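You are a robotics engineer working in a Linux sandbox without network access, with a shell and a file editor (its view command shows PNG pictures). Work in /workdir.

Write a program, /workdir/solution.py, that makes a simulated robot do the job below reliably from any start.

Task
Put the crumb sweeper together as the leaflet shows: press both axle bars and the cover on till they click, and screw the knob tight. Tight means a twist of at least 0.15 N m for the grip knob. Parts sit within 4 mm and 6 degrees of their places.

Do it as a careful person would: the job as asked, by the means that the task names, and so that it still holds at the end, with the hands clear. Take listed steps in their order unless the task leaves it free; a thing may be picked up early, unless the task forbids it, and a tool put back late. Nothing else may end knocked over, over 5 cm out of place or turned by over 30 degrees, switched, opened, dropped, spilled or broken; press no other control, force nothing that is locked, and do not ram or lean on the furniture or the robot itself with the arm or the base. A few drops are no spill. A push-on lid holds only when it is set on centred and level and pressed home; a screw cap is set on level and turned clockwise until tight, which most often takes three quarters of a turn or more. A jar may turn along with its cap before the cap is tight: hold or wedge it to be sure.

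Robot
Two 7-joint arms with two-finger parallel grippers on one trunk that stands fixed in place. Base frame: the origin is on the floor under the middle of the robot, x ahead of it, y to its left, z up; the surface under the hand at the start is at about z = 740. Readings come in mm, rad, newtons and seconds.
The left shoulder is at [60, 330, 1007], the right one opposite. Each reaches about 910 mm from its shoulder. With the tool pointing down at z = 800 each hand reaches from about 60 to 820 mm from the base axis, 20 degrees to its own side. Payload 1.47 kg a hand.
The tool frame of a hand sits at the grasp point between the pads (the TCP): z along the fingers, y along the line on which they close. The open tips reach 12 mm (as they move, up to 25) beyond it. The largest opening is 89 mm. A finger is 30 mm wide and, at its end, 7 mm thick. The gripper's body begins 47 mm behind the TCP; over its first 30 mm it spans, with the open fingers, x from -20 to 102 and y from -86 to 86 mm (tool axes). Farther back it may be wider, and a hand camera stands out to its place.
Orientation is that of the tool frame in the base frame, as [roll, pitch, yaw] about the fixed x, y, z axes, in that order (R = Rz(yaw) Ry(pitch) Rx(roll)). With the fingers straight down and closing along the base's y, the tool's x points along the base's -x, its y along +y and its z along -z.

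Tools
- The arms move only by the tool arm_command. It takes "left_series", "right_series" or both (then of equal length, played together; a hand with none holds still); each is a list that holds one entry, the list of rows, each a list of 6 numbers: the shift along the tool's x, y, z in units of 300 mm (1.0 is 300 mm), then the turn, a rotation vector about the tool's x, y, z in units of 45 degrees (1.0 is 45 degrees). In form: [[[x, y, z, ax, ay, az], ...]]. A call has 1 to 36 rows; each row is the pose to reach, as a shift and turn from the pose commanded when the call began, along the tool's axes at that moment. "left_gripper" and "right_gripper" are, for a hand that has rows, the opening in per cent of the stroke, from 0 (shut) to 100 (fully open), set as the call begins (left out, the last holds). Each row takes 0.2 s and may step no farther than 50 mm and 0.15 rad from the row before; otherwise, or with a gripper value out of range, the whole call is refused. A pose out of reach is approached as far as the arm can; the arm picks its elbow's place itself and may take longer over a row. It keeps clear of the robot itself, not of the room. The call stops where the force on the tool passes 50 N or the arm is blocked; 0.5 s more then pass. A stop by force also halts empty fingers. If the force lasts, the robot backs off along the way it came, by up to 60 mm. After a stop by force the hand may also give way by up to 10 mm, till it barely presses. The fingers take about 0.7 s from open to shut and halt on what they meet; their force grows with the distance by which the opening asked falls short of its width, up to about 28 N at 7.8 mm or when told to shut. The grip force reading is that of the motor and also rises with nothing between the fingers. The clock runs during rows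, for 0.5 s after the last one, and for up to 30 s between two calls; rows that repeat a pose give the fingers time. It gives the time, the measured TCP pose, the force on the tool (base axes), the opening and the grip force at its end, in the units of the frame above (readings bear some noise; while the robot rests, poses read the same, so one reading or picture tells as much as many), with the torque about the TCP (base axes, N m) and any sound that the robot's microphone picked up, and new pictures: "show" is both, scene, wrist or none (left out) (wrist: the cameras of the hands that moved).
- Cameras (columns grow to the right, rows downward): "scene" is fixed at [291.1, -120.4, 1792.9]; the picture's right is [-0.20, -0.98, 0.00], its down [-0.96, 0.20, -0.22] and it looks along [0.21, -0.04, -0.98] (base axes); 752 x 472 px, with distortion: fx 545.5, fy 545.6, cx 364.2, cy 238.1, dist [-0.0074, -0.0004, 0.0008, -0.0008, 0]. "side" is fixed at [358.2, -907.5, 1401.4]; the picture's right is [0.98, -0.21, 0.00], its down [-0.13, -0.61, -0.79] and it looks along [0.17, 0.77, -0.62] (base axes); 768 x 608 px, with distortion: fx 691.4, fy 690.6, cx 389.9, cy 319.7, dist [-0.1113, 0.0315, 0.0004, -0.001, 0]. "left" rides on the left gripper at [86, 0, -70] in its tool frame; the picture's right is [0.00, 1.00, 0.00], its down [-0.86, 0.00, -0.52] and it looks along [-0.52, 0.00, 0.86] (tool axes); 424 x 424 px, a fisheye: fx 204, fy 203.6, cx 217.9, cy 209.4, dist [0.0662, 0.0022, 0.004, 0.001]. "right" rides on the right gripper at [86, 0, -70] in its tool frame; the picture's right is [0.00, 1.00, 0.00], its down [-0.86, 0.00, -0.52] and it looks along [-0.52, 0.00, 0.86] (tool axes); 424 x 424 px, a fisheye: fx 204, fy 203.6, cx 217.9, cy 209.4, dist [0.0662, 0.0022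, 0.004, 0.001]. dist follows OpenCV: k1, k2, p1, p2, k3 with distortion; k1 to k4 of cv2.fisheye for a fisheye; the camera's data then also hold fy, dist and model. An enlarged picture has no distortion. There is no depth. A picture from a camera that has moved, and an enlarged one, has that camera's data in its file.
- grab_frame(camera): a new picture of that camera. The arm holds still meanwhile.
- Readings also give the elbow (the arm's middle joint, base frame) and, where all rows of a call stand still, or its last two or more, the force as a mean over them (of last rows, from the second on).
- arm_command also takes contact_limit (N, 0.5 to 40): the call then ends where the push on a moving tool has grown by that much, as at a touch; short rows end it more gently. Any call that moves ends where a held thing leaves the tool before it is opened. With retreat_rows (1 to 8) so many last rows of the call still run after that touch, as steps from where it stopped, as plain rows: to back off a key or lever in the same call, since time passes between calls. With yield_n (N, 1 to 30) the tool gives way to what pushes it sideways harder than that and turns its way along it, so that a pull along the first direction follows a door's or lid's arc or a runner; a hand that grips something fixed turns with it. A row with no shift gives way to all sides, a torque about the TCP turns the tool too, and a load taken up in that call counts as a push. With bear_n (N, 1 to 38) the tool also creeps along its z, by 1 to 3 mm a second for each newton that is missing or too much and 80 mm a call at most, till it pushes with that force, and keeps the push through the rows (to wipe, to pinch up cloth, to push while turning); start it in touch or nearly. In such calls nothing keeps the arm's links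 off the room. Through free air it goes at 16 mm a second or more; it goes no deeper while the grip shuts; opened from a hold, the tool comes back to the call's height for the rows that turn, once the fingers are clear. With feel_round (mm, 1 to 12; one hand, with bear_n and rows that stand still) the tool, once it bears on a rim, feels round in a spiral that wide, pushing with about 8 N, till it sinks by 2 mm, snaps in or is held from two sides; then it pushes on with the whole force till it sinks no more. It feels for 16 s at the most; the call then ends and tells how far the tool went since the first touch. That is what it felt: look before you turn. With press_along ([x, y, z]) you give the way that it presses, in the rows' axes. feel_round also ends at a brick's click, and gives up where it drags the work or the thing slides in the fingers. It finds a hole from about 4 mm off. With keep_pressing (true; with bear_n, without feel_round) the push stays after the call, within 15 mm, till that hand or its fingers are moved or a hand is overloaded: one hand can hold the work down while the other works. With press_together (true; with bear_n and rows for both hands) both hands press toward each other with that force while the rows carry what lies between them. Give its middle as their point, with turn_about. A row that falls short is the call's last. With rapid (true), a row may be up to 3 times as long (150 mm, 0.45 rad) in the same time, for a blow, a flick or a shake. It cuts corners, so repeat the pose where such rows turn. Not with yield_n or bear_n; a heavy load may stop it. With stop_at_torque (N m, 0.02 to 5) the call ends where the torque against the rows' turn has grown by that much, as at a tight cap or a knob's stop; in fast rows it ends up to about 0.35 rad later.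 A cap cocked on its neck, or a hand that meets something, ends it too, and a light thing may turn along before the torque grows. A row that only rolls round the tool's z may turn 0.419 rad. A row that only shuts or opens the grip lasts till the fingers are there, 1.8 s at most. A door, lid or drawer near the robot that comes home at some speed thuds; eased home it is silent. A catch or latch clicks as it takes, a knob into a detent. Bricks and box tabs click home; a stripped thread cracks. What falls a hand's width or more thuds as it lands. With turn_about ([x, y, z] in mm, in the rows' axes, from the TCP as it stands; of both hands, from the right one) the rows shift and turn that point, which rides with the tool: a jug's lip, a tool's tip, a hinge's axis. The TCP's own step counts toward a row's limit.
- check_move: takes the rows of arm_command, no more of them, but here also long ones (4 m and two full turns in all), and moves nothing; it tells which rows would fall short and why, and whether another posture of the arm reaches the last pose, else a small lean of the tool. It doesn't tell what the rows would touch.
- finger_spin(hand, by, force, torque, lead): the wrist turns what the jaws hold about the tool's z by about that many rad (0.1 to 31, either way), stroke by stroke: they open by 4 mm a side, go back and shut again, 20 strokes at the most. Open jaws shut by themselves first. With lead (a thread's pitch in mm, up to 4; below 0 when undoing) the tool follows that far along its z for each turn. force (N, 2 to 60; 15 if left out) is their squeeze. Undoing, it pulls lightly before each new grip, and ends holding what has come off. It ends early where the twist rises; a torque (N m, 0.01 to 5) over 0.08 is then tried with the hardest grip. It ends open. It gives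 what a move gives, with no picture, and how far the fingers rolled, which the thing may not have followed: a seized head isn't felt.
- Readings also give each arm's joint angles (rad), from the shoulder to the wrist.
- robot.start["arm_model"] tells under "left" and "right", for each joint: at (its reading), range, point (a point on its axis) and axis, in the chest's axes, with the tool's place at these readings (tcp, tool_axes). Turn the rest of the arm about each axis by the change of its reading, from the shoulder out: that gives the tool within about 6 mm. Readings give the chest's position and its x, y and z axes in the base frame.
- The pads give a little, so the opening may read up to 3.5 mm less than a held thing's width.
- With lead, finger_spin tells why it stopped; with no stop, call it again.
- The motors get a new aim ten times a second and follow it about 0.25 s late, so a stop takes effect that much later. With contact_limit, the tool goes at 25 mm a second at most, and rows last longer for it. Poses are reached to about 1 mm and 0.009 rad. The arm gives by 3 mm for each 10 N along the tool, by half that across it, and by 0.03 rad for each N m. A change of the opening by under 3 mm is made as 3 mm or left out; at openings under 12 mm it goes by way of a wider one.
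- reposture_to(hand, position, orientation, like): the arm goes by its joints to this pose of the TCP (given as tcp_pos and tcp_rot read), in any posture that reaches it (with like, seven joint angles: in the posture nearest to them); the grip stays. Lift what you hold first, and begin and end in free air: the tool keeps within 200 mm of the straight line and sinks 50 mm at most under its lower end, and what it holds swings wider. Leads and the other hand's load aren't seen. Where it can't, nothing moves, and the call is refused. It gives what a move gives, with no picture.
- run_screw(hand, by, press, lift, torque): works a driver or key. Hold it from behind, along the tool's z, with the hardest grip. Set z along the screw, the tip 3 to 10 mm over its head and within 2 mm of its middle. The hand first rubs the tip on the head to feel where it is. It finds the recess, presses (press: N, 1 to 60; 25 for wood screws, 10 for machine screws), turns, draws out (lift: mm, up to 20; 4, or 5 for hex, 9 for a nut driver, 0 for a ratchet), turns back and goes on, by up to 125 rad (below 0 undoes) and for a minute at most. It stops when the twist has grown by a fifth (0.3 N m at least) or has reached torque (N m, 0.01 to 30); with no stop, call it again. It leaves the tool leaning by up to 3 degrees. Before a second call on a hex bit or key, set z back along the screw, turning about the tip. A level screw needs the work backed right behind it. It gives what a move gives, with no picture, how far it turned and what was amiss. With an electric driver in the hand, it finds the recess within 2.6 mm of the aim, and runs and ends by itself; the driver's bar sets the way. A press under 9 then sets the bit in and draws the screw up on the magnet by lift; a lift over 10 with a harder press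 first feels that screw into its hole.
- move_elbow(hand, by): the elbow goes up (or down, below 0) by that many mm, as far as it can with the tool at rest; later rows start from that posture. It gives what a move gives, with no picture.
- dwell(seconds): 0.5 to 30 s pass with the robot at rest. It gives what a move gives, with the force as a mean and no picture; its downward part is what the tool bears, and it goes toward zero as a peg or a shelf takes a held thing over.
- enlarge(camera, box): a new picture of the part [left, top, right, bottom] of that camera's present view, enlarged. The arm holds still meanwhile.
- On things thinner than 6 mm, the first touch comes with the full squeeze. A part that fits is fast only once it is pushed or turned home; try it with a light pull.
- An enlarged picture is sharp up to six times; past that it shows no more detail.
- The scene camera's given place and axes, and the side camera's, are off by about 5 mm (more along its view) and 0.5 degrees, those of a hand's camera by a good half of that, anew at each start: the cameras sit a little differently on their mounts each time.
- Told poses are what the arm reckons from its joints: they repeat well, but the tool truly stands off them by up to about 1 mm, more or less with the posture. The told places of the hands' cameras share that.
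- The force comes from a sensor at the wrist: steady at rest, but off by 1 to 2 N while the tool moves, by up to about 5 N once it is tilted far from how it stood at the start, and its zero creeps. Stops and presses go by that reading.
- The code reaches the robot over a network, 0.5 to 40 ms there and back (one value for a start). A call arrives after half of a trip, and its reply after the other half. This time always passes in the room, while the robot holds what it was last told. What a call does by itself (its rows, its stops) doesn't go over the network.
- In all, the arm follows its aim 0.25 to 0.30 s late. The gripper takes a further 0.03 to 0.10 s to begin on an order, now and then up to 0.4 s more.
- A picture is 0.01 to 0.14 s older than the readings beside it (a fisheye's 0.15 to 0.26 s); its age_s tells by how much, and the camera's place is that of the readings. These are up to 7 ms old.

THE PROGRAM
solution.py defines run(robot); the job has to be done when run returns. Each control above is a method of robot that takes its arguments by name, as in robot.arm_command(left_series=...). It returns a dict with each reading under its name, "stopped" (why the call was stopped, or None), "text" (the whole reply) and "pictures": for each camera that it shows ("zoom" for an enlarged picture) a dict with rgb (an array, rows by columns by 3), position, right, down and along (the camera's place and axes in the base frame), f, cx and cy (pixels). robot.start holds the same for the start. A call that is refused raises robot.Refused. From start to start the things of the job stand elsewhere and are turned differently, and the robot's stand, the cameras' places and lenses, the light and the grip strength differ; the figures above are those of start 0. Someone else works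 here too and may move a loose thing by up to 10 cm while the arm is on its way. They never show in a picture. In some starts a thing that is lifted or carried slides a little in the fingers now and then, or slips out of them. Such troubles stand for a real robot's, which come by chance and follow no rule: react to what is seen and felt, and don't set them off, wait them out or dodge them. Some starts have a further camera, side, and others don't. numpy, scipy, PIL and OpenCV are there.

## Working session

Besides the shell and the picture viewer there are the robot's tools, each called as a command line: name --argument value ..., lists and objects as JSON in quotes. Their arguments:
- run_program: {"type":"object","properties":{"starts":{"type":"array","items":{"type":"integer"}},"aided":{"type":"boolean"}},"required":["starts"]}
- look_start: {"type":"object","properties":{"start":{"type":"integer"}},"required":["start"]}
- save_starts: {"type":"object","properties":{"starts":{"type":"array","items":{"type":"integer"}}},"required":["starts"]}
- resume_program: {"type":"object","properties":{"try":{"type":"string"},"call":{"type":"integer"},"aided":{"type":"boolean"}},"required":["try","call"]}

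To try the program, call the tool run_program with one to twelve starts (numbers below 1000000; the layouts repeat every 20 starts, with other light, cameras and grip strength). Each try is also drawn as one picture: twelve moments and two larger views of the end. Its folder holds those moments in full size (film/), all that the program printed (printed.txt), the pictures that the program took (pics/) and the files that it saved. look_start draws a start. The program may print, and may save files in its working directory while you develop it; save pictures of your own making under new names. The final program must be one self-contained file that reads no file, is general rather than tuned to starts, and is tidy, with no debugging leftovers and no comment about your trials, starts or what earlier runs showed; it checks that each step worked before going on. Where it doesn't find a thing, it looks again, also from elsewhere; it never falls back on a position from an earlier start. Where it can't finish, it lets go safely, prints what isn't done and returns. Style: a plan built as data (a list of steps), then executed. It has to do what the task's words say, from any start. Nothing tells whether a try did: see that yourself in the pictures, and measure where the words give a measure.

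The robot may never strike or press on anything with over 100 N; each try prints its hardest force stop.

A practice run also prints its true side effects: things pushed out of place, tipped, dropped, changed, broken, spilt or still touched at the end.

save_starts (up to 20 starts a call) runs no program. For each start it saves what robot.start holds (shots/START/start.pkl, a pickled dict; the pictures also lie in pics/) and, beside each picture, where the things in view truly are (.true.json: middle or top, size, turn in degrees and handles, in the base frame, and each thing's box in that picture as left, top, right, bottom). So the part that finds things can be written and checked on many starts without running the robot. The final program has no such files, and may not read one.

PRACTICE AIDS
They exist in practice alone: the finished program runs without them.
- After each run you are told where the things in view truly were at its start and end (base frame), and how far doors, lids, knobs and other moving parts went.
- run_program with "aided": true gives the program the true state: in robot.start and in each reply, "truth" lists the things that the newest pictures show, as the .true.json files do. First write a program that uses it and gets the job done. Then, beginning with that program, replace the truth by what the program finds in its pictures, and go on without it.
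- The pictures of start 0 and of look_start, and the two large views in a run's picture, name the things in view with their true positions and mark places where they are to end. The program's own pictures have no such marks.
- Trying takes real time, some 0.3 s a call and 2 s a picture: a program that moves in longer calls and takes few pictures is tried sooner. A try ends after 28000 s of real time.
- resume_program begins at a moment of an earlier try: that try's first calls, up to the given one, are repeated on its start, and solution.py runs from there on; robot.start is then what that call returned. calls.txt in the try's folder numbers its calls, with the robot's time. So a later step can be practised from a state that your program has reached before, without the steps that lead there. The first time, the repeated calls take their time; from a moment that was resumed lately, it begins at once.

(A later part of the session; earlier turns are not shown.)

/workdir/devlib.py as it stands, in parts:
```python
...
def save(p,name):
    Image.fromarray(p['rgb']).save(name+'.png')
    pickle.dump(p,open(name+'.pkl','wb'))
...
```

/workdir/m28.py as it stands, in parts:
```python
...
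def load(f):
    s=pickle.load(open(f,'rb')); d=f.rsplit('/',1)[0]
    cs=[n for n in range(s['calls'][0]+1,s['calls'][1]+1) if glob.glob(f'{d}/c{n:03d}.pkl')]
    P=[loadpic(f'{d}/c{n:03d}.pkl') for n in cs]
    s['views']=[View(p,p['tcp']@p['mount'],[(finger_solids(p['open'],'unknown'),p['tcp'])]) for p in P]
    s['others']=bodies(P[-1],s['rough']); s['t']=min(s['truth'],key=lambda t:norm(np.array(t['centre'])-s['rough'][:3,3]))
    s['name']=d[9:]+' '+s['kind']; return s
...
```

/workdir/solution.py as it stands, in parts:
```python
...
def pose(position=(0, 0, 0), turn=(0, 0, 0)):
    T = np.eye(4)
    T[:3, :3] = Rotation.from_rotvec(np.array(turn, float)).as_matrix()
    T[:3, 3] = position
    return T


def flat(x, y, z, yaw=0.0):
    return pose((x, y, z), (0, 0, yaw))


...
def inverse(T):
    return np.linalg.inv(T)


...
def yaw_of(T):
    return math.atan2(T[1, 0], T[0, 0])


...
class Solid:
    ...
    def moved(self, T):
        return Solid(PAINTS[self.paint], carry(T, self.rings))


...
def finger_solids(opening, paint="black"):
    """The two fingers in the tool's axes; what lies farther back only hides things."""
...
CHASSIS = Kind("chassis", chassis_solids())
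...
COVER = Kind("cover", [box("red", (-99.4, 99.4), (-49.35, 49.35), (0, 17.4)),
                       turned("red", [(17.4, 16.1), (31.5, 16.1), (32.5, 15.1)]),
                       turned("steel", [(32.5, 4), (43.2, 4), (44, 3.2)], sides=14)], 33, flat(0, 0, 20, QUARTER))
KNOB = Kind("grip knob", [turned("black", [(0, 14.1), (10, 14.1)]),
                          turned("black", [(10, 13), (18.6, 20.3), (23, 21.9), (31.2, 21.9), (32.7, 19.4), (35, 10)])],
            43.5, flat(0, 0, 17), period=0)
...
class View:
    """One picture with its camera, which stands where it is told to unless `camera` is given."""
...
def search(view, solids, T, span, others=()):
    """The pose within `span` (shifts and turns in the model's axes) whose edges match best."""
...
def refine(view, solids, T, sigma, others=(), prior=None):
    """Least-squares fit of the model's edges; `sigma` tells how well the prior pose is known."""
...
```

```bash
cd /workdir; ls src; grep -n "not where it was" -B28 -A12 solution.py | head -150; tail -60 runs/032_start156/calls.txt | cut -c1-200
```

```text
a_head.py
b_solid.py
c_parts.py
d_view.py
e_find.py
f_hand.py
g_bench.py
h_skills.py
h_strays.py
i_plan.py
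976-    options = []
977-    for thing, hand, lean in itertools.product(things, bench.hands, (0, 0.15, 0.3, 0.45)):
978-        onward = math.inf if lean else seat_strain(bench, hand, thing.kind, seat)
979-        for turn in thing.kind.turns():
980-            P = thing.pose @ turn
981-            cost = bench.strain(hand, grasp_pose(hand, thing.kind, P, lean)) + min(onward, 300) + 400 * lean
982-            options.append((cost + 40 * (hand is not bench.active), hand, thing, P, lean, onward < math.inf))
983-    cost, *grasp = min(options, key=lambda option: option[0])
984-    if cost == math.inf:
985-        bench.loose = []
986-        raise Setback(f"the {things[0].kind.name} is out of reach")
987-    return grasp
988-
989-
990-def fit_on_table(hand, view, kind, P, span, others):
991-    """Fit a part that lies flat on the table within `span` of P."""
992-    P = flat(*P[:2, 3], hand.table_z + kind.rest, yaw_of(P))
993-    rough = search(view, kind.solids, P, (span, span, 0, 0, 0, span / 120 if kind.period else 0), others)
994-    return refine(view, kind.solids, rough, LEVEL, others)
995-
996-
997-def sight(bench, hand, kind, P, span):
998-    """Measure a part that should lie near P; it is looked for all round if it is not there."""
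999-    view = hand.look(calibrate=True)
1000-    fit = fit_on_table(hand, view, kind, P, span, bench.bodies_near(P))
1001-    if fit.support > (0.4 if norm((fit.pose - P)[:2, 3]) < 1.5 else 0.55):
1002-        return levelled(fit.pose)
1003-    bench.spot(PlanView(view), [kind])
1004:    raise Setback(f"the {kind.name} is not where it was")
1005-
1006-
1007-def check_hold(hand):
1008-    """A part that slips is either gone or hangs lower, by a piece of another width."""
1009-    kind, grip, width, origin = hand.held
1010-    if abs(hand.opening - width) > 3:
1011-        hand.held = Held(kind, pose(15 * EZ) @ grip, hand.opening, origin) if hand.opening > 2 else None
1012-        raise Setback(f"the {kind.name} has slipped")
1013-
1014-
1015-def measure_held(bench, hand, view):
1016-    """See how far the held part has sunk, or a bar has swung, in the fingers; returns it as a body."""
--
1180-    T = search(view, bench.sweeper.solids, T, (span, span, 0, 0, 0, span / 200), others)
1181-    rest = [(solids, T @ inverse(bench.chassis) @ U) for solids, U in rest[len(others):]] + list(others)
1182-    fit = refine(view, firm, T, np.array([3, 3, 0.3, 0.002, 0.002, 0.05]), rest)
1183-    if fit.support < 0.5:
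1184-        return False
1185-    bench.chassis = fit.pose
1186-    hand.table_z += 0.4 * (fit.pose[2, 3] - hand.table_z)
1187-    return True
1188-
1189-
1190-def put_in(bench, step):
1191-    """Fetch a part and lower it into its seat by touch; returns the hand, which still holds it."""
1192-    hand = fetch(bench, step.kind, step.seat)
1193-    seat = step.seat @ min(step.kind.turns(), key=lambda turn: bench.strain(
1194-        hand, bench.chassis @ step.seat @ turn @ inverse(hand.held.grip)))
1195-    shift = np.zeros(3)
1196-
1197-    def goal(height):
1198-        return raised(levelled(bench.chassis @ seat @ pose(shift)), height) @ inverse(hand.held.grip)
1199-
1200-    def measure(span):
1201-        check_hold(hand)
1202-        view = hand.look()
1203-        return measure_sweeper(bench, hand, view, [measure_held(bench, hand, view)], span)
1204-
1205-    convey(hand, pose(bench.chassis[:3, :3] @ step.peek(seat)) @ goal(42))
1206-    if not measure(24):
1207-        bench.chassis = None
1208:        raise Setback("the sweeper is not where it was")
1209-    hand.go(goal(42), rest=0)
1210-    for nudge in NUDGES:
1211-        hand.go(goal(step.entry), step=12)
1212-        measure(3)
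1213-        hand.settle(goal(step.entry))
1214-        hand.lower(step.entry + 3)
1215-        contact = hand.bear(5)
1216-        check_hold(hand)
1217-        part = hand.pose @ hand.held.grip
1218-        height = part[2, 3] - (bench.chassis @ seat)[2, 3]
1219-        if height < step.home:
1220-            return hand
--
1233-    view, before = hand.look(), bench.sweeper.solids
1234-    bench.build(bench.fitted + [Thing(step.kind, step.seat)])
1235-    measure_sweeper(bench, hand, view, [], 4)
1236-    solids, P, others = step.kind.solids, bench.chassis @ step.seat, [(before, bench.chassis)]
1237-    fit = refine(view, solids, search(view, solids, P, (2.5, 2, 0, 0, 0, 0), others),
1238-                 np.array([1.5, 1.5, 0.3, 0.005, 0.005, 0.02]), others, prior=P)
1239-    if fit.support < 0.4 or PlanView(view).agreement(solids, fit.pose, others) < 0.2:
1240-        raise Undone(f"the {step.kind.name} did not stay in its place")
1241-
1242-
1243-# ---------------------------------------------------------------- making parts fast
1244-
1245-COVER_SEAT, KNOB_SEAT = flat(0, 0, 15.7), flat(0, 0, 48.2)
1246-HOLD_DOWN, SNUG, TIGHT = 17.0, 0.15, 0.25
1247-
1248-
1249-def hover(bench, hand, seat, tips, opening):
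1250-    """Bring the empty hand over a part on the sweeper; returns the tool's pose with the tips at `tips`."""
1251-    def goal():
1252-        turns = [levelled(bench.chassis @ seat @ tips) @ flat(0, 0, tip_reach(opening), yaw) @ FINGERS_DOWN
1253-                 for yaw in (0, math.pi)]
1254-        return min(turns, key=lambda T: abs(wrap(yaw_of(T) - yaw_of(hand.aim))))
1255-
1256-    bench.use(hand)
1257-    if norm((goal() - hand.aim)[:2, 3]) > 40:
1258-        approach(bench, hand, raised(goal(), 35), opening)
1259-        if not measure_sweeper(bench, hand, hand.look(), [], 24):
1260-            bench.chassis = None
1261:            raise Setback("the sweeper is not where it was")
1262-    hand.go(raised(goal(), 35), opening, rest=3)
1263-    hand.go(raised(goal(), 20), rest=1)
1264-    return goal()
1265-
1266-
1267-def handy(bench, step):
1268-    """The hand that is to work on a part in its seat."""
1269-    reach_seat(bench, step.kind, step.seat)
1270-    return min(bench.hands, key=lambda hand: seat_strain(bench, hand, step.kind, step.seat)
1271-               + 1000 * (hand is not bench.active))
1272-
1273-
--
1311-            return True
1312-    return False
1313-
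1314-
1315-def widest_sweep(bench, hand, T):
1316-    """The turn from which the hand at T can twist clockwise farthest, and how far."""
1317-    pace = 0.2
1318-    turns = wrist_turn(hand.side, T) - np.arange(2.2, -2.3, -pace)
1319-    free = [bench.strain(hand, T @ flat(0, 0, 0, turn)) < math.inf for turn in turns]
1320-    runs = [list(run) for ok, run in itertools.groupby(range(len(turns)), free.__getitem__) if ok]
1321-    if not runs:
1322-        raise Setback("there is no room to turn the knob")
1323-    run = max(runs, key=len)
1324-    return turns[run[0]], pace * (len(run) - 1)
1325-
1326-
1327-def start_thread(bench, step):
1328-    hand = put_in(bench, step)
1329-    run_down(hand, 0.6)
1330-    release(hand)
1331-    bench.build(bench.fitted + [Thing(KNOB, step.seat)])
1332-
1333-
1334-def knob_height(bench, hand):
316 471.9 s arm_command
317 473.1 s arm_command
318 474.7 s arm_command
319 475.4 s arm_command
320 476.7 s arm_command
321 483.3 s arm_command
322 484.2 s arm_command
323 485.7 s arm_command
324 485.7 s grab_frame
325 486.9 s arm_command
326 489.7 s arm_command
327 490.8 s arm_command
328 492.1 s arm_command
329 492.9 s arm_command
330 494.2 s arm_command
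331 500.7 s arm_command
332 501.6 s arm_command
333 503.2 s arm_command
334 503.2 s grab_frame
335 504.3 s arm_command
336 507.2 s arm_command
337 508.4 s arm_command
338 510.0 s arm_command
339 510.9 s arm_command
340 512.2 s arm_command
341 515.4 s arm_command
342 516.3 s arm_command
343 517.5 s arm_command
344 517.5 s grab_frame
345 519.0 s arm_command
346 523.5 s arm_command
347 523.5 s grab_frame
348 523.6 s grab_frame
349 531.2 s arm_command
350 531.2 s grab_frame
351 533.3 s arm_command
352 534.2 s arm_command
353 534.2 s grab_frame
354 535.5 s arm_command
355 537.6 s arm_command
356 538.8 s arm_command
357 540.8 s arm_command
358 541.5 s arm_command
359 542.9 s arm_command
360 543.7 s arm_command
361 544.6 s arm_command
362 545.8 s arm_command
363 545.8 s grab_frame
364 546.9 s arm_command
365 547.6 s arm_command
366 548.8 s arm_command
367 550.4 s arm_command
368 551.5 s arm_command
369 552.9 s arm_command
370 554.0 s arm_command
371 554.9 s arm_command
372 556.0 s arm_command
373 557.2 s arm_command
374 557.2 s grab_frame
375 564.5 s arm_command
```

```bash
cd /workdir; sed -n 1170,1190p solution.py; sed -n 1243,1420p solution.py; ls runs/032_start156/pics | tail -30
```

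```text
def measure_sweeper(bench, hand, view, others, span):
    """Correct the sweeper's pose from a picture; only the parts that have no play are measured."""
    firm, rest = list(CHASSIS.solids), list(others)
    for kind, seat in bench.fitted:
        if kind in (BAR, COVER):
            firm += [solid.moved(seat) for solid in kind.solids]
        else:
            rest.append((kind.solids, bench.chassis @ seat))
    T = flat(*bench.chassis[:2, 3], hand.table_z, yaw_of(bench.chassis))
    T = search(view, bench.sweeper.solids, T, (span, span, 0, 0, 0, span / 200), others)
    rest = [(solids, T @ inverse(bench.chassis) @ U) for solids, U in rest[len(others):]] + list(others)
    fit = refine(view, firm, T, np.array([3, 3, 0.3, 0.002, 0.002, 0.05]), rest)
    if fit.support < 0.5:
        return False
    bench.chassis = fit.pose
    hand.table_z += 0.4 * (fit.pose[2, 3] - hand.table_z)
    return True


def put_in(bench, step):
# ---------------------------------------------------------------- making parts fast

COVER_SEAT, KNOB_SEAT = flat(0, 0, 15.7), flat(0, 0, 48.2)
HOLD_DOWN, SNUG, TIGHT = 17.0, 0.15, 0.25


def hover(bench, hand, seat, tips, opening):
    """Bring the empty hand over a part on the sweeper; returns the tool's pose with the tips at `tips`."""
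    def goal():
        turns = [levelled(bench.chassis @ seat @ tips) @ flat(0, 0, tip_reach(opening), yaw) @ FINGERS_DOWN
                 for yaw in (0, math.pi)]
        return min(turns, key=lambda T: abs(wrap(yaw_of(T) - yaw_of(hand.aim))))

    bench.use(hand)
    if norm((goal() - hand.aim)[:2, 3]) > 40:
        approach(bench, hand, raised(goal(), 35), opening)
        if not measure_sweeper(bench, hand, hand.look(), [], 24):
            bench.chassis = None
            raise Setback("the sweeper is not where it was")
    hand.go(raised(goal(), 35), opening, rest=3)
    hand.go(raised(goal(), 20), rest=1)
    return goal()


def handy(bench, step):
    """The hand that is to work on a part in its seat."""
    reach_seat(bench, step.kind, step.seat)
    return min(bench.hands, key=lambda hand: seat_strain(bench, hand, step.kind, step.seat)
               + 1000 * (hand is not bench.active))


def press_home(bench, step):
    """Press with the shut fingers on the middle of a bar, or beside the cover's boss, until it clicks."""
    hand = handy(bench, step)
    spots = [flat(0, 0, 10)] if step.kind is BAR else [flat(34 * s, 0, 17.4, QUARTER) for s in SIDES]
    tips = min(spots, key=lambda spot: norm((bench.chassis @ spot)[:3, 3] - SHOULDERS[hand.side]))
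    T = hover(bench, hand, step.seat, tips, 0)
    hand.go(raised(T, 9), step=10)
    hand.heard.clear()
    hand.lower(14)
    hand.bear(5)
    if abs(hand.pose[2, 3] - T[2, 3] - 1) < 3.5:
        for force in (14, 22, 29, 35):
            if not hand.heard:
                hand.bear(force, rows=6)
    hand.rise(35)
    if hand.heard[-1:] == ["pop"]:
        raise Setback(f"the {step.kind.name} has come loose again")
    if not hand.heard:
        if step.kind is BAR:
            bench.overturned = BAR  # a bar looks the same upside down, but does not click that way
        raise Undone(f"the {step.kind.name} does not click")


def run_down(hand, angle):
    """Turn the held knob clockwise until its twist begins to rise; tells whether it did.
    The push keeps the sweeper from turning along."""
    hand.bear(HOLD_DOWN, rows=4)
    return "torque" in str(hand.roll(angle, 0.15, bear_n=HOLD_DOWN, stop_at_torque=SNUG))


def turn_tight(hand, angle):
    """Turn the held knob on in small steps, pushing ever harder; tells whether it then bears the tightening twist."""
    idle = hand.torque[2]
    hand.bear(HOLD_DOWN, rows=4)
    for count in range(min(10, int(angle / 0.08))):
        hand.roll(0.08, 0.04, bear_n=HOLD_DOWN + count)
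        if hand.torque[2] - idle > TIGHT:
            return True
    return False


def widest_sweep(bench, hand, T):
    """The turn from which the hand at T can twist clockwise farthest, and how far."""
    pace = 0.2
    turns = wrist_turn(hand.side, T) - np.arange(2.2, -2.3, -pace)
    free = [bench.strain(hand, T @ flat(0, 0, 0, turn)) < math.inf for turn in turns]
    runs = [list(run) for ok, run in itertools.groupby(range(len(turns)), free.__getitem__) if ok]
    if not runs:
        raise Setback("there is no room to turn the knob")
    run = max(runs, key=len)
    return turns[run[0]], pace * (len(run) - 1)


def start_thread(bench, step):
    hand = put_in(bench, step)
    run_down(hand, 0.6)
    release(hand)
    bench.build(bench.fitted + [Thing(KNOB, step.seat)])


def knob_height(bench, hand):
    """Measure the sweeper and how far the knob stands over its last place; None if it isn't there."""
    view = hand.look()
    if not measure_sweeper(bench, hand, view, [], 6):
        bench.chassis = None
        raise Setback("the sweeper is not where it was")
    P, others = bench.chassis @ KNOB_SEAT, [(COVER.solids, bench.chassis @ COVER_SEAT)]
    rough = search(view, KNOB.solids, raised(P, 4), (0, 0, 7, 0, 0, 0), others)
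    fit = refine(view, KNOB.solids, rough, np.array([0.2, 0.2, 5, 0.005, 0.005, 1e-5]), others)
    if fit.support < 0.5:
        raise Undone("the knob is not on its stud")
    return fit.pose[2, 3] - P[2, 3]


def tighten(bench, step):
    hand = handy(bench, step)
    opening, snug = KNOB.width + 12, False
    anchor = hover(bench, hand, step.seat, KNOB.tips, opening)
    for _ in range(24):
        height = knob_height(bench, hand)
        T = flat(*raised(bench.chassis @ step.seat, height)[:3, 3], yaw_of(hand.aim)) @ inverse(KNOB.grip())
        back, sweep = widest_sweep(bench, hand, T)
        hand.go(T, opening, step=15, rest=0)
        hand.roll(back, 0.4)
        hand.settle(T @ flat(0, 0, 0, back))
        hand.grip(0)
        if abs(hand.opening - KNOB.width) > 3:
            hand.grip(opening)
            raise Setback("the fingers have missed the knob")
        hand.go(flat(*(anchor - T)[:2, 3], 0) @ hand.aim, step=2, rest=0)
        tight = snug and turn_tight(hand, sweep)
        snug = not snug and run_down(hand, sweep)
        hand.rise(0)
        hand.grip(opening)
        if tight:
            hand.rise(20)
            if knob_height(bench, hand) < 2.5:
                return
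    raise Setback("the knob does not get tight")


# ---------------------------------------------------------------- a part that has been dropped

Guess = namedtuple("Guess", "score support thing")
SCORE = operator.attrgetter("score")
ANYHOW = np.array([3, 3, 3, 0.15, 0.15, 0.15])
# A part that has rolled over is turned back by its ends: their span, and how far in the fingers may go.
ENDS = {COMB.name: (70, 0), PAN.name: (70, 6), KNOB.name: (43.5, 6)}


def measure_neighbours(bench, hand, view, spot, radius):
    """Correct the poses of what lies round a spot, which the fixed cameras give only roughly."""
    if bench.sweeper.gap(bench.chassis, spot[:3, 3]) < radius:
        measure_sweeper(bench, hand, view, [], 20)
    for number, thing in enumerate(bench.loose):
        if thing.kind.gap(thing.pose, spot[:3, 3]) < radius:
            fit = fit_on_table(hand, view, *thing, 12, bench.bodies_near(thing.pose, but=thing))
            if fit.support > 0.6:
                bench.loose[number] = Thing(thing.kind, levelled(fit.pose))


def look_round(bench, kind, spot):
    """Views of a spot from both sides; none if no hand gets there."""
    options, views = [], []
    for hand, turn, lean in itertools.product(bench.hands, kind.turns(), (0, 0.45)):
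        over = leaning(hand, spot[:3, 3], lean) @ spot @ turn @ FINGERS_DOWN
        poses = [over @ flat(-40, 60 * side, -120) for side in SIDES]
        options.append((sum(bench.strain(hand, T) for T in poses) + 400 * lean, hand, poses))
    cost, hand, poses = min(options, key=lambda option: option[0])
    for T in poses if cost < math.inf else []:
        approach(bench, hand, T, 40)
        views.append(hand.look(calibrate=True))
        if kind is not COVER:
            measure_neighbours(bench, hand, views[-1], spot, max(70, kind.high[0] + 30))
    return views


def triangulate(kind, views, patches):
    """The rough pose in space of something that shows as these patches in two views."""
    rays = [unit(patch[:3, 3] - view.eye) for view, patch in zip(views, patches)]
    depths = np.linalg.lstsq(np.c_[rays[0], -rays[1]], views[1].eye - views[0].eye, rcond=None)[0]
    middle = np.mean([view.eye + depth * ray for view, depth, ray in zip(views, depths, rays)], 0)
    along = unit(np.cross(*[np.cross(ray, patch[:3, 0]) for ray, patch in zip(rays, patches)]))
    x, y, z = along if kind.period and abs(along[2]) < 0.6 else patches[0][:3, 0]
    return flat(*middle, math.atan2(y, x)) @ pose(turn=(0, -math.asin(z), 0))


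301_right.json
301_right.png
312_right.json
312_right.png
322_right.json
322_right.png
333_right.json
333_right.png
344_right.json
344_right.png
355_right.json
355_right.png
365_right.json
365_right.png
376_right.json
376_right.png
387_right.json
387_right.png
390_scene.json
390_scene.png
391_side.json
391_side.png
393_right.json
393_right.png
396_right.json
396_right.png
406_right.json
406_right.png
418_right.json
418_right.png
```

```bash
cd /workdir; python3 -c "
from PIL import Image
ims=[Image.open(f'runs/032_start156/pics/{n}_right.png').convert('RGB') for n in (365,376,387,393,396,406)]
W=Image.new('RGB',(424*3,424*2))
for i,m in enumerate(ims): W.paste(m,((i%3)*424,(i//3)*424))
W.save('m156.png')
"
```

```text
(no output)
```

View /workdir/m156.png

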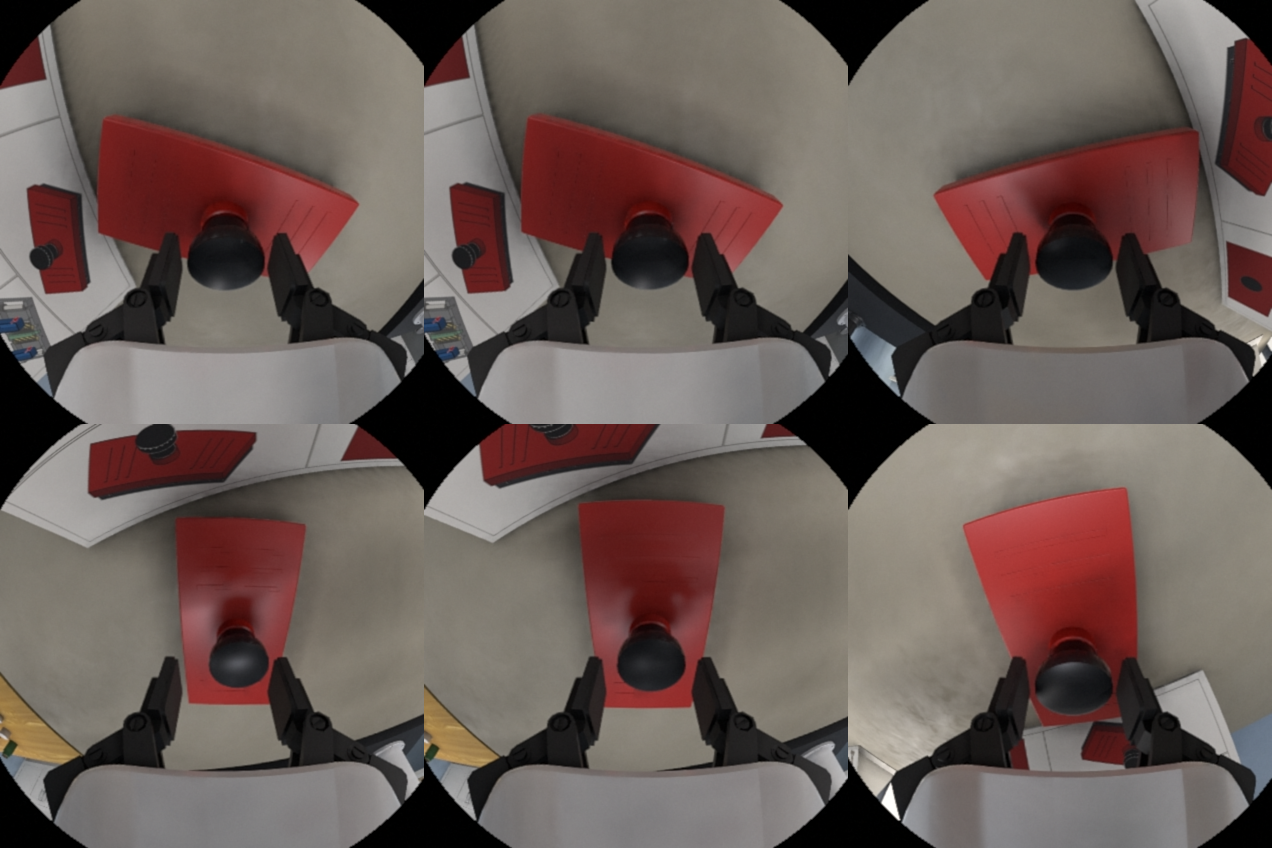

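```bash
cd /workdir; grep -n "^class \|^def " solution.py | head -90; sed -n '/^class View/,/^class /p' solution.py | head -120; cat runs/032_start156/pics/387_right.json | head -40
```

```text
28:def pose(position=(0, 0, 0), turn=(0, 0, 0)):
35:def flat(x, y, z, yaw=0.0):
42:def inverse(T):
46:def carry(T, points):
50:def raised(T, height):
54:def levelled(T):
58:def turn_of(T):
62:def yaw_of(T):
66:def wrap(angle, period=2 * math.pi):
70:def norm(v):
74:def unit(v):
91:class Solid:
126:def box(paint, xs, ys, zs):
131:def slab(paint, outline, ys):
135:def turned(paint, profile, axis=2, at=(0, 0, 0), sides=28):
142:def rounded(paint, levels):
152:def first_hits(bodies, eye, rays):
177:def heights(bodies, points):
183:def edge_samples(solids, eye, spacing):
201:def chassis_solids():
216:def spindle_solids(body, radius, end, end_from, end_radius, bevel):
225:def finger_solids(opening, paint="black"):
241:def tip_reach(opening):
246:class Kind:
312:def shaded(paint, normal):
316:class View:
420:def search(view, solids, T, span, others=()):
449:def refine(view, solids, T, sigma, others=(), prior=None):
503:class PlanView:
590:def broad_patch(mask):
605:def stencils(kind, yaw):
628:class Setback(Exception):
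632:class Undone(Setback):
636:def between(A, B, step=45.0, turn=0.14):
643:def wrist_of(T):
647:def bearing(side, T):
652:def wrist_turn(side, T):
657:def spare_reach(side, T):
664:class Hand:
820:def headroom(T):
825:class Bench:
953:def leaning(hand, point, lean):
959:def grasp_pose(hand, kind, P, lean=0.0):
966:def seat_poses(bench, kind, seat):
970:def seat_strain(bench, hand, kind, seat):
974:def choose_grasp(bench, things, seat):
990:def fit_on_table(hand, view, kind, P, span, others):
997:def sight(bench, hand, kind, P, span):
1007:def check_hold(hand):
1015:def measure_held(bench, hand, view):
1026:def approach(bench, hand, T, opening):
1032:def narrow_enough(bench, kind, T):
1038:def grasp(hand, kind, P, T):
1052:def pick(bench, hand, kind, P, lean=0.0):
1063:def squared(kind, grip):
1071:def underside(kind, P):
1075:def convey(hand, T):
1084:def release(hand, lift=0.0):
1092:def set_down(hand, P):
1100:def set_aside(bench, hand, next_grasp=lambda P: 0):
1109:def shove(bench, hand, start, end):
1117:def draw_nearer(bench):
1129:def find_chassis(bench, step=None):
1135:def reach_seat(bench, kind, seat):
1145:def fetch(bench, kind, seat):
1171:def measure_sweeper(bench, hand, view, others, span):
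1190:def put_in(bench, step):
1230:def lay_in(bench, step):
1249:def hover(bench, hand, seat, tips, opening):
1267:def handy(bench, step):
1274:def press_home(bench, step):
1297:def run_down(hand, angle):
1304:def turn_tight(hand, angle):
1315:def widest_sweep(bench, hand, T):
1327:def start_thread(bench, step):
1334:def knob_height(bench, hand):
1348:def tighten(bench, step):
1384:def measure_neighbours(bench, hand, view, spot, radius):
1395:def look_round(bench, kind, spot):
1411:def triangulate(kind, views, patches):
1421:def room_round(bench, kind, P):
1425:def size_up(bench, kind, views, spot):
1461:def find_stray(bench, kind):
1474:def roomiest_grasp(bench, thing):
1494:def take_up(bench, hand, thing, T):
1500:def move_neighbour(bench, stray):
1517:def push_clear(bench, kind, P, all_the_way):
1539:def righting(lying):
1549:def stand_up(bench, hand, kind):
1576:def recover(bench, kind):
class View:
    """One picture with its camera, which stands where it is told to unless `camera` is given."""

    def __init__(self, picture, camera=None, hides=()):
        self.rgb = np.asarray(picture["rgb"])
        if camera is None:
            axes = np.array([picture["right"], picture["down"], picture["along"]], float).T
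            camera = pose(picture["position"], Rotation.from_matrix(axes).as_rotvec())
        self.pose = camera
        self.focal = np.array([picture["f"], picture.get("fy", picture["f"])], float)
        self.middle = np.array([picture["cx"], picture["cy"]], float)
        self.model, self.dist = picture.get("model"), picture.get("dist")
        self.hides = list(hides)
        self.size = np.array(self.rgb.shape[1::-1])
        self.tints = cv2.GaussianBlur(self.rgb.astype(np.float32), (0, 0), 0.6) @ COLOUR_AXES.T

    @property
    def eye(self):
        return self.pose[:3, 3]

    def project(self, points, camera=None):
        x, y, z = np.moveaxis(carry(inverse(self.pose if camera is None else camera), points), -1, 0)
        if self.model == "fisheye":
            r = np.hypot(x, y) + 1e-9
            angle = np.arctan2(r, z)
            gain = angle * np.polyval([*self.dist[::-1], 1], angle ** 2) / r
            x, y = x * gain, y * gain
        else:
            x, y = x / np.maximum(z, 1), y / np.maximum(z, 1)
            if self.model == "radial":
                k1, k2, p1, p2, k3 = self.dist
                r2 = np.minimum(x * x + y * y, 1.5)
                gain = np.polyval([k3, k2, k1, 1], r2)
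                x, y = (x * gain + 2 * p1 * x * y + p2 * (r2 + 2 * x * x),
                        y * gain + 2 * p2 * x * y + p1 * (r2 + 2 * y * y))
        return np.stack([x, y], -1) * self.focal + self.middle

    def shows(self, pixels, margin=4):
        inside = ((pixels > margin) & (pixels < self.size - 1 - margin)).all(-1)
        if self.model == "fisheye":
            inside &= np.linalg.norm(pixels - self.middle, axis=-1) < 1.1 * self.focal[0]
        return inside

    def sample(self, pixels, image=None):
        """The picture's values at an (n, m, 2) array of pixel places."""
        image = self.tints if image is None else image
        return cv2.remap(image, pixels.astype(np.float32), None, cv2.INTER_LINEAR,
                         borderMode=cv2.BORDER_REPLICATE)

    def mm_per_pixel(self, point):
        step = self.project(np.array([point, point + self.pose[:3, 0]]))
        return 1 / norm(step[1] - step[0])

    def edges(self, solids, T, others=()):
        """The model's edges that this picture should show, with the contrast expected of each."""
        scale = self.mm_per_pixel(T[:3, 3])
        local, tangents = edge_samples(solids, carry(inverse(T), self.eye), max(1.0, 2.5 * scale))
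        points, tangents = carry(T, local), tangents @ T[:3, :3].T
        pixels = self.project(points)
        rays = unit(points - self.eye)
        aside = unit(np.cross(tangents, rays))
        bodies = [(solids, T), *others, *self.hides]
        distance = np.linalg.norm(points - self.eye, axis=1)
        keep = self.shows(pixels) & (first_hits(bodies, self.eye, rays)[0] > distance - 0.3)
        keep &= np.linalg.norm(np.cross(tangents, rays), axis=1) > 0.25
        hues, tints = [], []
        for gap in (2.2, 0.7, -0.7, -2.2):
            _, paint, normal = first_hits(bodies, self.eye, unit(points + gap * scale * aside - self.eye))
            keep &= paint != UNKNOWN
            hues.append(TINTS[paint, 1:])
            tints.append(shaded(paint, normal))
        contrast = tints[1] - tints[2]
        before, own, after = np.linalg.norm(np.diff(tints, axis=0), axis=2)
        keep &= (own > 20) & (np.maximum(before, after) < np.maximum(25, 0.55 * own))
        contrast[np.linalg.norm(hues[1] - hues[2], axis=1) > 35, 0] *= 0.25
        along = unit(self.project(points + 0.2 * tangents) - pixels)
        across = along[:, ::-1] * (1, -1)
        across *= np.sign((across * (self.project(points + 0.2 * aside) - pixels)).sum(1))[:, None]
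        return Edges(local[keep], across[keep], unit(contrast[keep]))

    def edge_strength(self, edges, T, steps, adapt):
        """Contrast in the expected sense at each edge point, so many pixels across the edge;
        with `adapt`, the colours found beside the edge correct that sense."""
        pixels = self.project(carry(T, edges.points))
        places = pixels[:, None] + np.r_[steps[0] - 0.5, steps, steps[-1] + 0.5][:, None] * edges.across[:, None]
        along = edges.across[:, None, ::-1] * (1, -1)
        profile = sum(self.sample(places + k * along) for k in (-1, 0, 1)) / 3
        sense = edges.contrast
        if adapt:
            seen = unit((profile[:, -3] - profile[:, 2]) * (1, 0.4, 0.4))
            sense = np.where((unit(profile[:, -3] - profile[:, 2]) * sense).sum(1, keepdims=True) > 0.2, seen, sense)
        return pixels, ((profile[:, 2:] - profile[:, :-2]) * sense[:, None]).sum(2)

    def likeness(self, kind, T, others):
        """How well the picture's light and dark go with those of a part at T, from -1 to 1."""
        points = carry(T, np.random.default_rng(0).uniform(kind.low, kind.high, (3000, 3)))
        rays, pixels = unit(points - self.eye), self.project(points)
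        reach, paint, normal = first_hits([(kind.solids, T)], self.eye, rays)
        shown = self.shows(pixels) & (reach < first_hits([*others, *self.hides], self.eye, rays)[0])
        both = np.array([shaded(paint, normal)[shown, 0], self.sample(pixels[None])[0, shown, 0]])
        both -= both.sum(1, keepdims=True) / max(shown.sum(), 1)
        return float(unit(both[0]) @ unit(both[1]))


def search(view, solids, T, span, others=()):
    """The pose within `span` (shifts and turns in the model's axes) whose edges match best."""
    edges = view.edges(solids, T, others)
    if len(edges.points) < 12:
        return T
    pick = np.linspace(0, len(edges.points) - 1, min(len(edges.points), 220)).astype(int)
    points, across, contrast = (a[pick] for a in edges)
    scale = view.mm_per_pixel(T[:3, 3])
    lever = np.sqrt([(points[:, [1, 2]] ** 2).sum(1).max(), (points[:, [0, 2]] ** 2).sum(1).max(),
                     (points[:, :2] ** 2).sum(1).max()])
    span = np.array(span, float)
    travel = span * np.r_[1, 1, 1, lever]
    step = max(1.2 * scale, 0.5)
    while np.prod(2 * np.ceil(travel / step) + 1) > 5000:
        step *= 1.15
    blur = max(0.6 * step / scale, 0.7)
{"position": [626.8, 73.4, 899.5], "right": [0.8573, -0.5148, 0.0036], "down": [-0.4444, -0.7367, 0.5097], "along": [-0.2598, -0.4385, -0.8604], "f": 204.0, "cx": 217.9, "cy": 209.4, "fy": 203.6, "dist": [0.0662, 0.0022, 0.004, 0.001], "model": "fisheye", "age_s": 0.241}
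```

```bash
cd /workdir; sed -n 432,502p solution.py; sed -n '/^class Hand/,/^def headroom/p' solution.py | sed -n '/def look/,/^    def [a-k]/p' | head -60
```

```text
    step = max(1.2 * scale, 0.5)
    while np.prod(2 * np.ceil(travel / step) + 1) > 5000:
        step *= 1.15
    blur = max(0.6 * step / scale, 0.7)
    image = cv2.GaussianBlur(view.tints, (0, 0), blur)
    grid = np.stack(np.meshgrid(*[np.linspace(-s, s, 2 * int(n) + 1) for s, n in
                                  zip(span, np.ceil(travel / step))]), -1).reshape(-1, 6)
    turns = Rotation.from_rotvec(grid[:, 3:]).as_matrix()
    pixels = view.project(carry(T, points @ turns.transpose(0, 2, 1) + grid[:, None, :3]))
    rise = view.sample(pixels + blur * across, image) - view.sample(pixels - blur * across, image)
    best = grid[np.tanh((rise * contrast).sum(2) / 20).sum(1).argmax()]
    T = T @ pose(best[:3], best[3:])
    if step > max(2 * scale, 0.8):
        return search(view, solids, T, np.minimum(span, 1.3 * step / np.r_[1, 1, 1, lever]), others)
    return T


def refine(view, solids, T, sigma, others=(), prior=None):
    """Least-squares fit of the model's edges; `sigma` tells how well the prior pose is known."""
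    prior = T if prior is None else prior
    sigma = np.maximum(sigma, 1e-5)
    for radius in (3.5, 2.5, 2.0):
        edges = view.edges(solids, T, others)
        if len(edges.points) < 12:
            return Fit(T, 0.0, 0, None, None, None, None)
        steps = np.arange(-radius - 0.5, radius + 0.6, 0.5)
        pixels, strength = view.edge_strength(edges, T, steps, adapt=radius < 2.5)
        inner = strength[:, 1:-1]
        peaks = (inner >= strength[:, :-2]) & (inner > strength[:, 2:]) & (inner > 2.0)
        k = (peaks * inner * np.exp(-0.5 * (steps[1:-1] / radius) ** 2)).argmax(1)
        rows = np.arange(len(k))
        before, peak, after = (strength[rows, k + i] for i in range(3))
        shift = steps[k + 1] + 0.25 * (before - after) / np.minimum(before - 2 * peak + after, -1e-6)
        found = peaks[rows, k]
        targets = pixels + (found * shift)[:, None] * edges.across
        trust = found * np.clip(peak / 8, 0, 1)

        def misses(U):
            return ((view.project(carry(U, edges.points)) - targets) * edges.across).sum(1)

        for _ in range(4):
            miss = misses(T)
            nudges = np.diag([1e-2] * 3 + [1e-4] * 3)
            slopes = np.stack([(misses(T @ pose(d[:3], d[3:])) - miss) / d.max() for d in nudges], 1)
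            weights = trust / (1 + (miss / (0.3 * radius)) ** 2)
            off = inverse(prior) @ T
            normal = slopes.T * weights @ slopes + np.diag(sigma ** -2)
            step = -np.linalg.solve(normal, slopes.T @ (weights * miss) + np.r_[off[:3, 3], turn_of(off)] / sigma ** 2)
            T = T @ pose(step[:3], step[3:])
    support = float((found & (np.abs(misses(T)) < 1.0)).mean())
    return Fit(T, support, len(k), edges.points, targets, edges.across, weights)


# ---------------------------------------------------------------- finding things by colour

PLAN_STEP = 2.0
PLAN_POINTS = np.stack(np.meshgrid(np.arange(150, 960, PLAN_STEP), np.arange(-680, 520, PLAN_STEP),
                                   [TABLE_Z + 10]), -1)[:, :, 0]
WORK_AREA = (np.abs(PLAN_POINTS[..., :2] - (500, -40)) < (240, 420)).all(-1)
# Bounds of log brightness, log(red / green) and log(blue / green), each against the table's.
SHADES = {"table": [((-0.6, -0.06, -0.08), (0.3, 0.06, 0.045))],
          "white": [((0.12, -0.1, 0.03), (2, 0.05, 0.2))],
          "dark": [((-4, -0.2, 0.06), (-0.1, 0.06, 0.28)), ((-4, -0.2, -0.12), (-0.5, 0.1, 0.28))],
          "yellow": [((-4, 0.0, -3), (1, 0.3, -0.15))],
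          "green": [((-4, -3, -0.6), (1, -0.18, -0.05))],
          "blue": [((-4, -3, 0.25), (1, -0.15, 3))],
          "red": [((-4, 0.3, -0.2), (1, 3, 0.4))]}
SHADE_OF = np.array([{"grey": "dark", "black": "dark", "navy": "blue", "bristle": "yellow"}.get(p, p) for p in PAINTS])
LEVEL = np.array([5, 5, 0.1, 0.001, 0.001, 0.1])


    def look(self, calibrate=False):
        """A picture of the hand's camera; the empty fingers in it can tell how the camera is mounted."""
        picture = self.robot.grab_frame(camera=self.side)["pictures"][self.side]
        if calibrate and self.mount_support < 0.9:
            view, fingers = View(picture, self.pose @ CAMERA_MOUNT), finger_solids(self.opening)
            rough = search(view, fingers, self.pose, (10, 8, 10, 0, 0, 0))
            fit = refine(view, fingers, rough, np.array([5, 5, 5, 0.003, 0.003, 0.003]), prior=self.pose)
            if fit.support > self.mount_support:
                self.mount, self.mount_support = inverse(fit.pose) @ view.pose, fit.support
        return View(picture, self.pose @ self.mount, [(finger_solids(self.opening, "unknown"), self.pose)])

    def bulk(self):
```

```bash
cd /workdir; cat > chk156.py <<'E'
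import json,sys,math
import numpy as np
from PIL import Image
import solution as S
d='runs/032_start156/pics/'
firm=list(S.CHASSIS.solids)+[s.moved(S.COVER_SEAT) for s in S.COVER.solids]
for n in (333,344,355,365,376,387,393,396,406,418):
    p=json.load(open(d+f'{n}_right.json')); p['rgb']=np.array(Image.open(d+f'{n}_right.png').convert('RGB'))
    v=S.View(p)
    tool=v.pose@S.inverse(S.CAMERA_MOUNT)
    v=S.View(p,None,[(S.finger_solids(50,'unknown'),tool)])
    best=None
    for yaw in np.radians(np.arange(-30,10,8)):
        T=S.flat(583,3,740,yaw)
        rest=[(S.KNOB.solids,T@S.KNOB_SEAT)]
        T=S.search(v,firm,T,(10,10,0,0,0,0.08),rest)
        f=S.refine(v,firm,T,np.array([3,3,3,0.002,0.002,0.05]),[(S.KNOB.solids,T@S.KNOB_SEAT)])
        if best is None or f.support>best.support: best=f
    print(n,np.round(best.pose[:3,3],1),round(math.degrees(S.yaw_of(best.pose)),2),round(best.support,2),np.round(tool[:3,3],1),round(math.degrees(S.yaw_of(tool))))
E
python3 chk156.py
```

```text
333 [577.3  -0.9 739.8] -21.7 0.83 [582.3  -1.3 832.4] -94
344 [577.3  -1.9 739.9] -22.43 0.76 [582.2  -2.6 831.1] -94
355 [576.6  -1.5 739.9] -22.53 0.69 [580.4  -2.6 827.8] -94
365 [577.5  -2.  739.8] -22.51 0.8 [582.4  -2.5 829.5] -94
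376 [577.5  -0.9 740. ] -22.99 0.78 [582.5  -1.  829.2] -94
387 [587.3  -2.5 739.8] -17.06 0.88 [5.831e+02 1.000e-01 8.287e+02] 59
393 [582.3  -4.6 740.1] -17.16 0.93 [597.3   7.  862.6] -16
396 [581.8  -5.1 738.9] -17.19 0.93 [5.832e+02 6.000e-01 8.470e+02] -17
406 [587.1   6.8 739.2] -14.24 0.91 [585.1   2.6 827.3] 155
418 [584.    7.3 738.9] -17.83 0.92 [5.823e+02 6.000e-01 8.447e+02] 154
```

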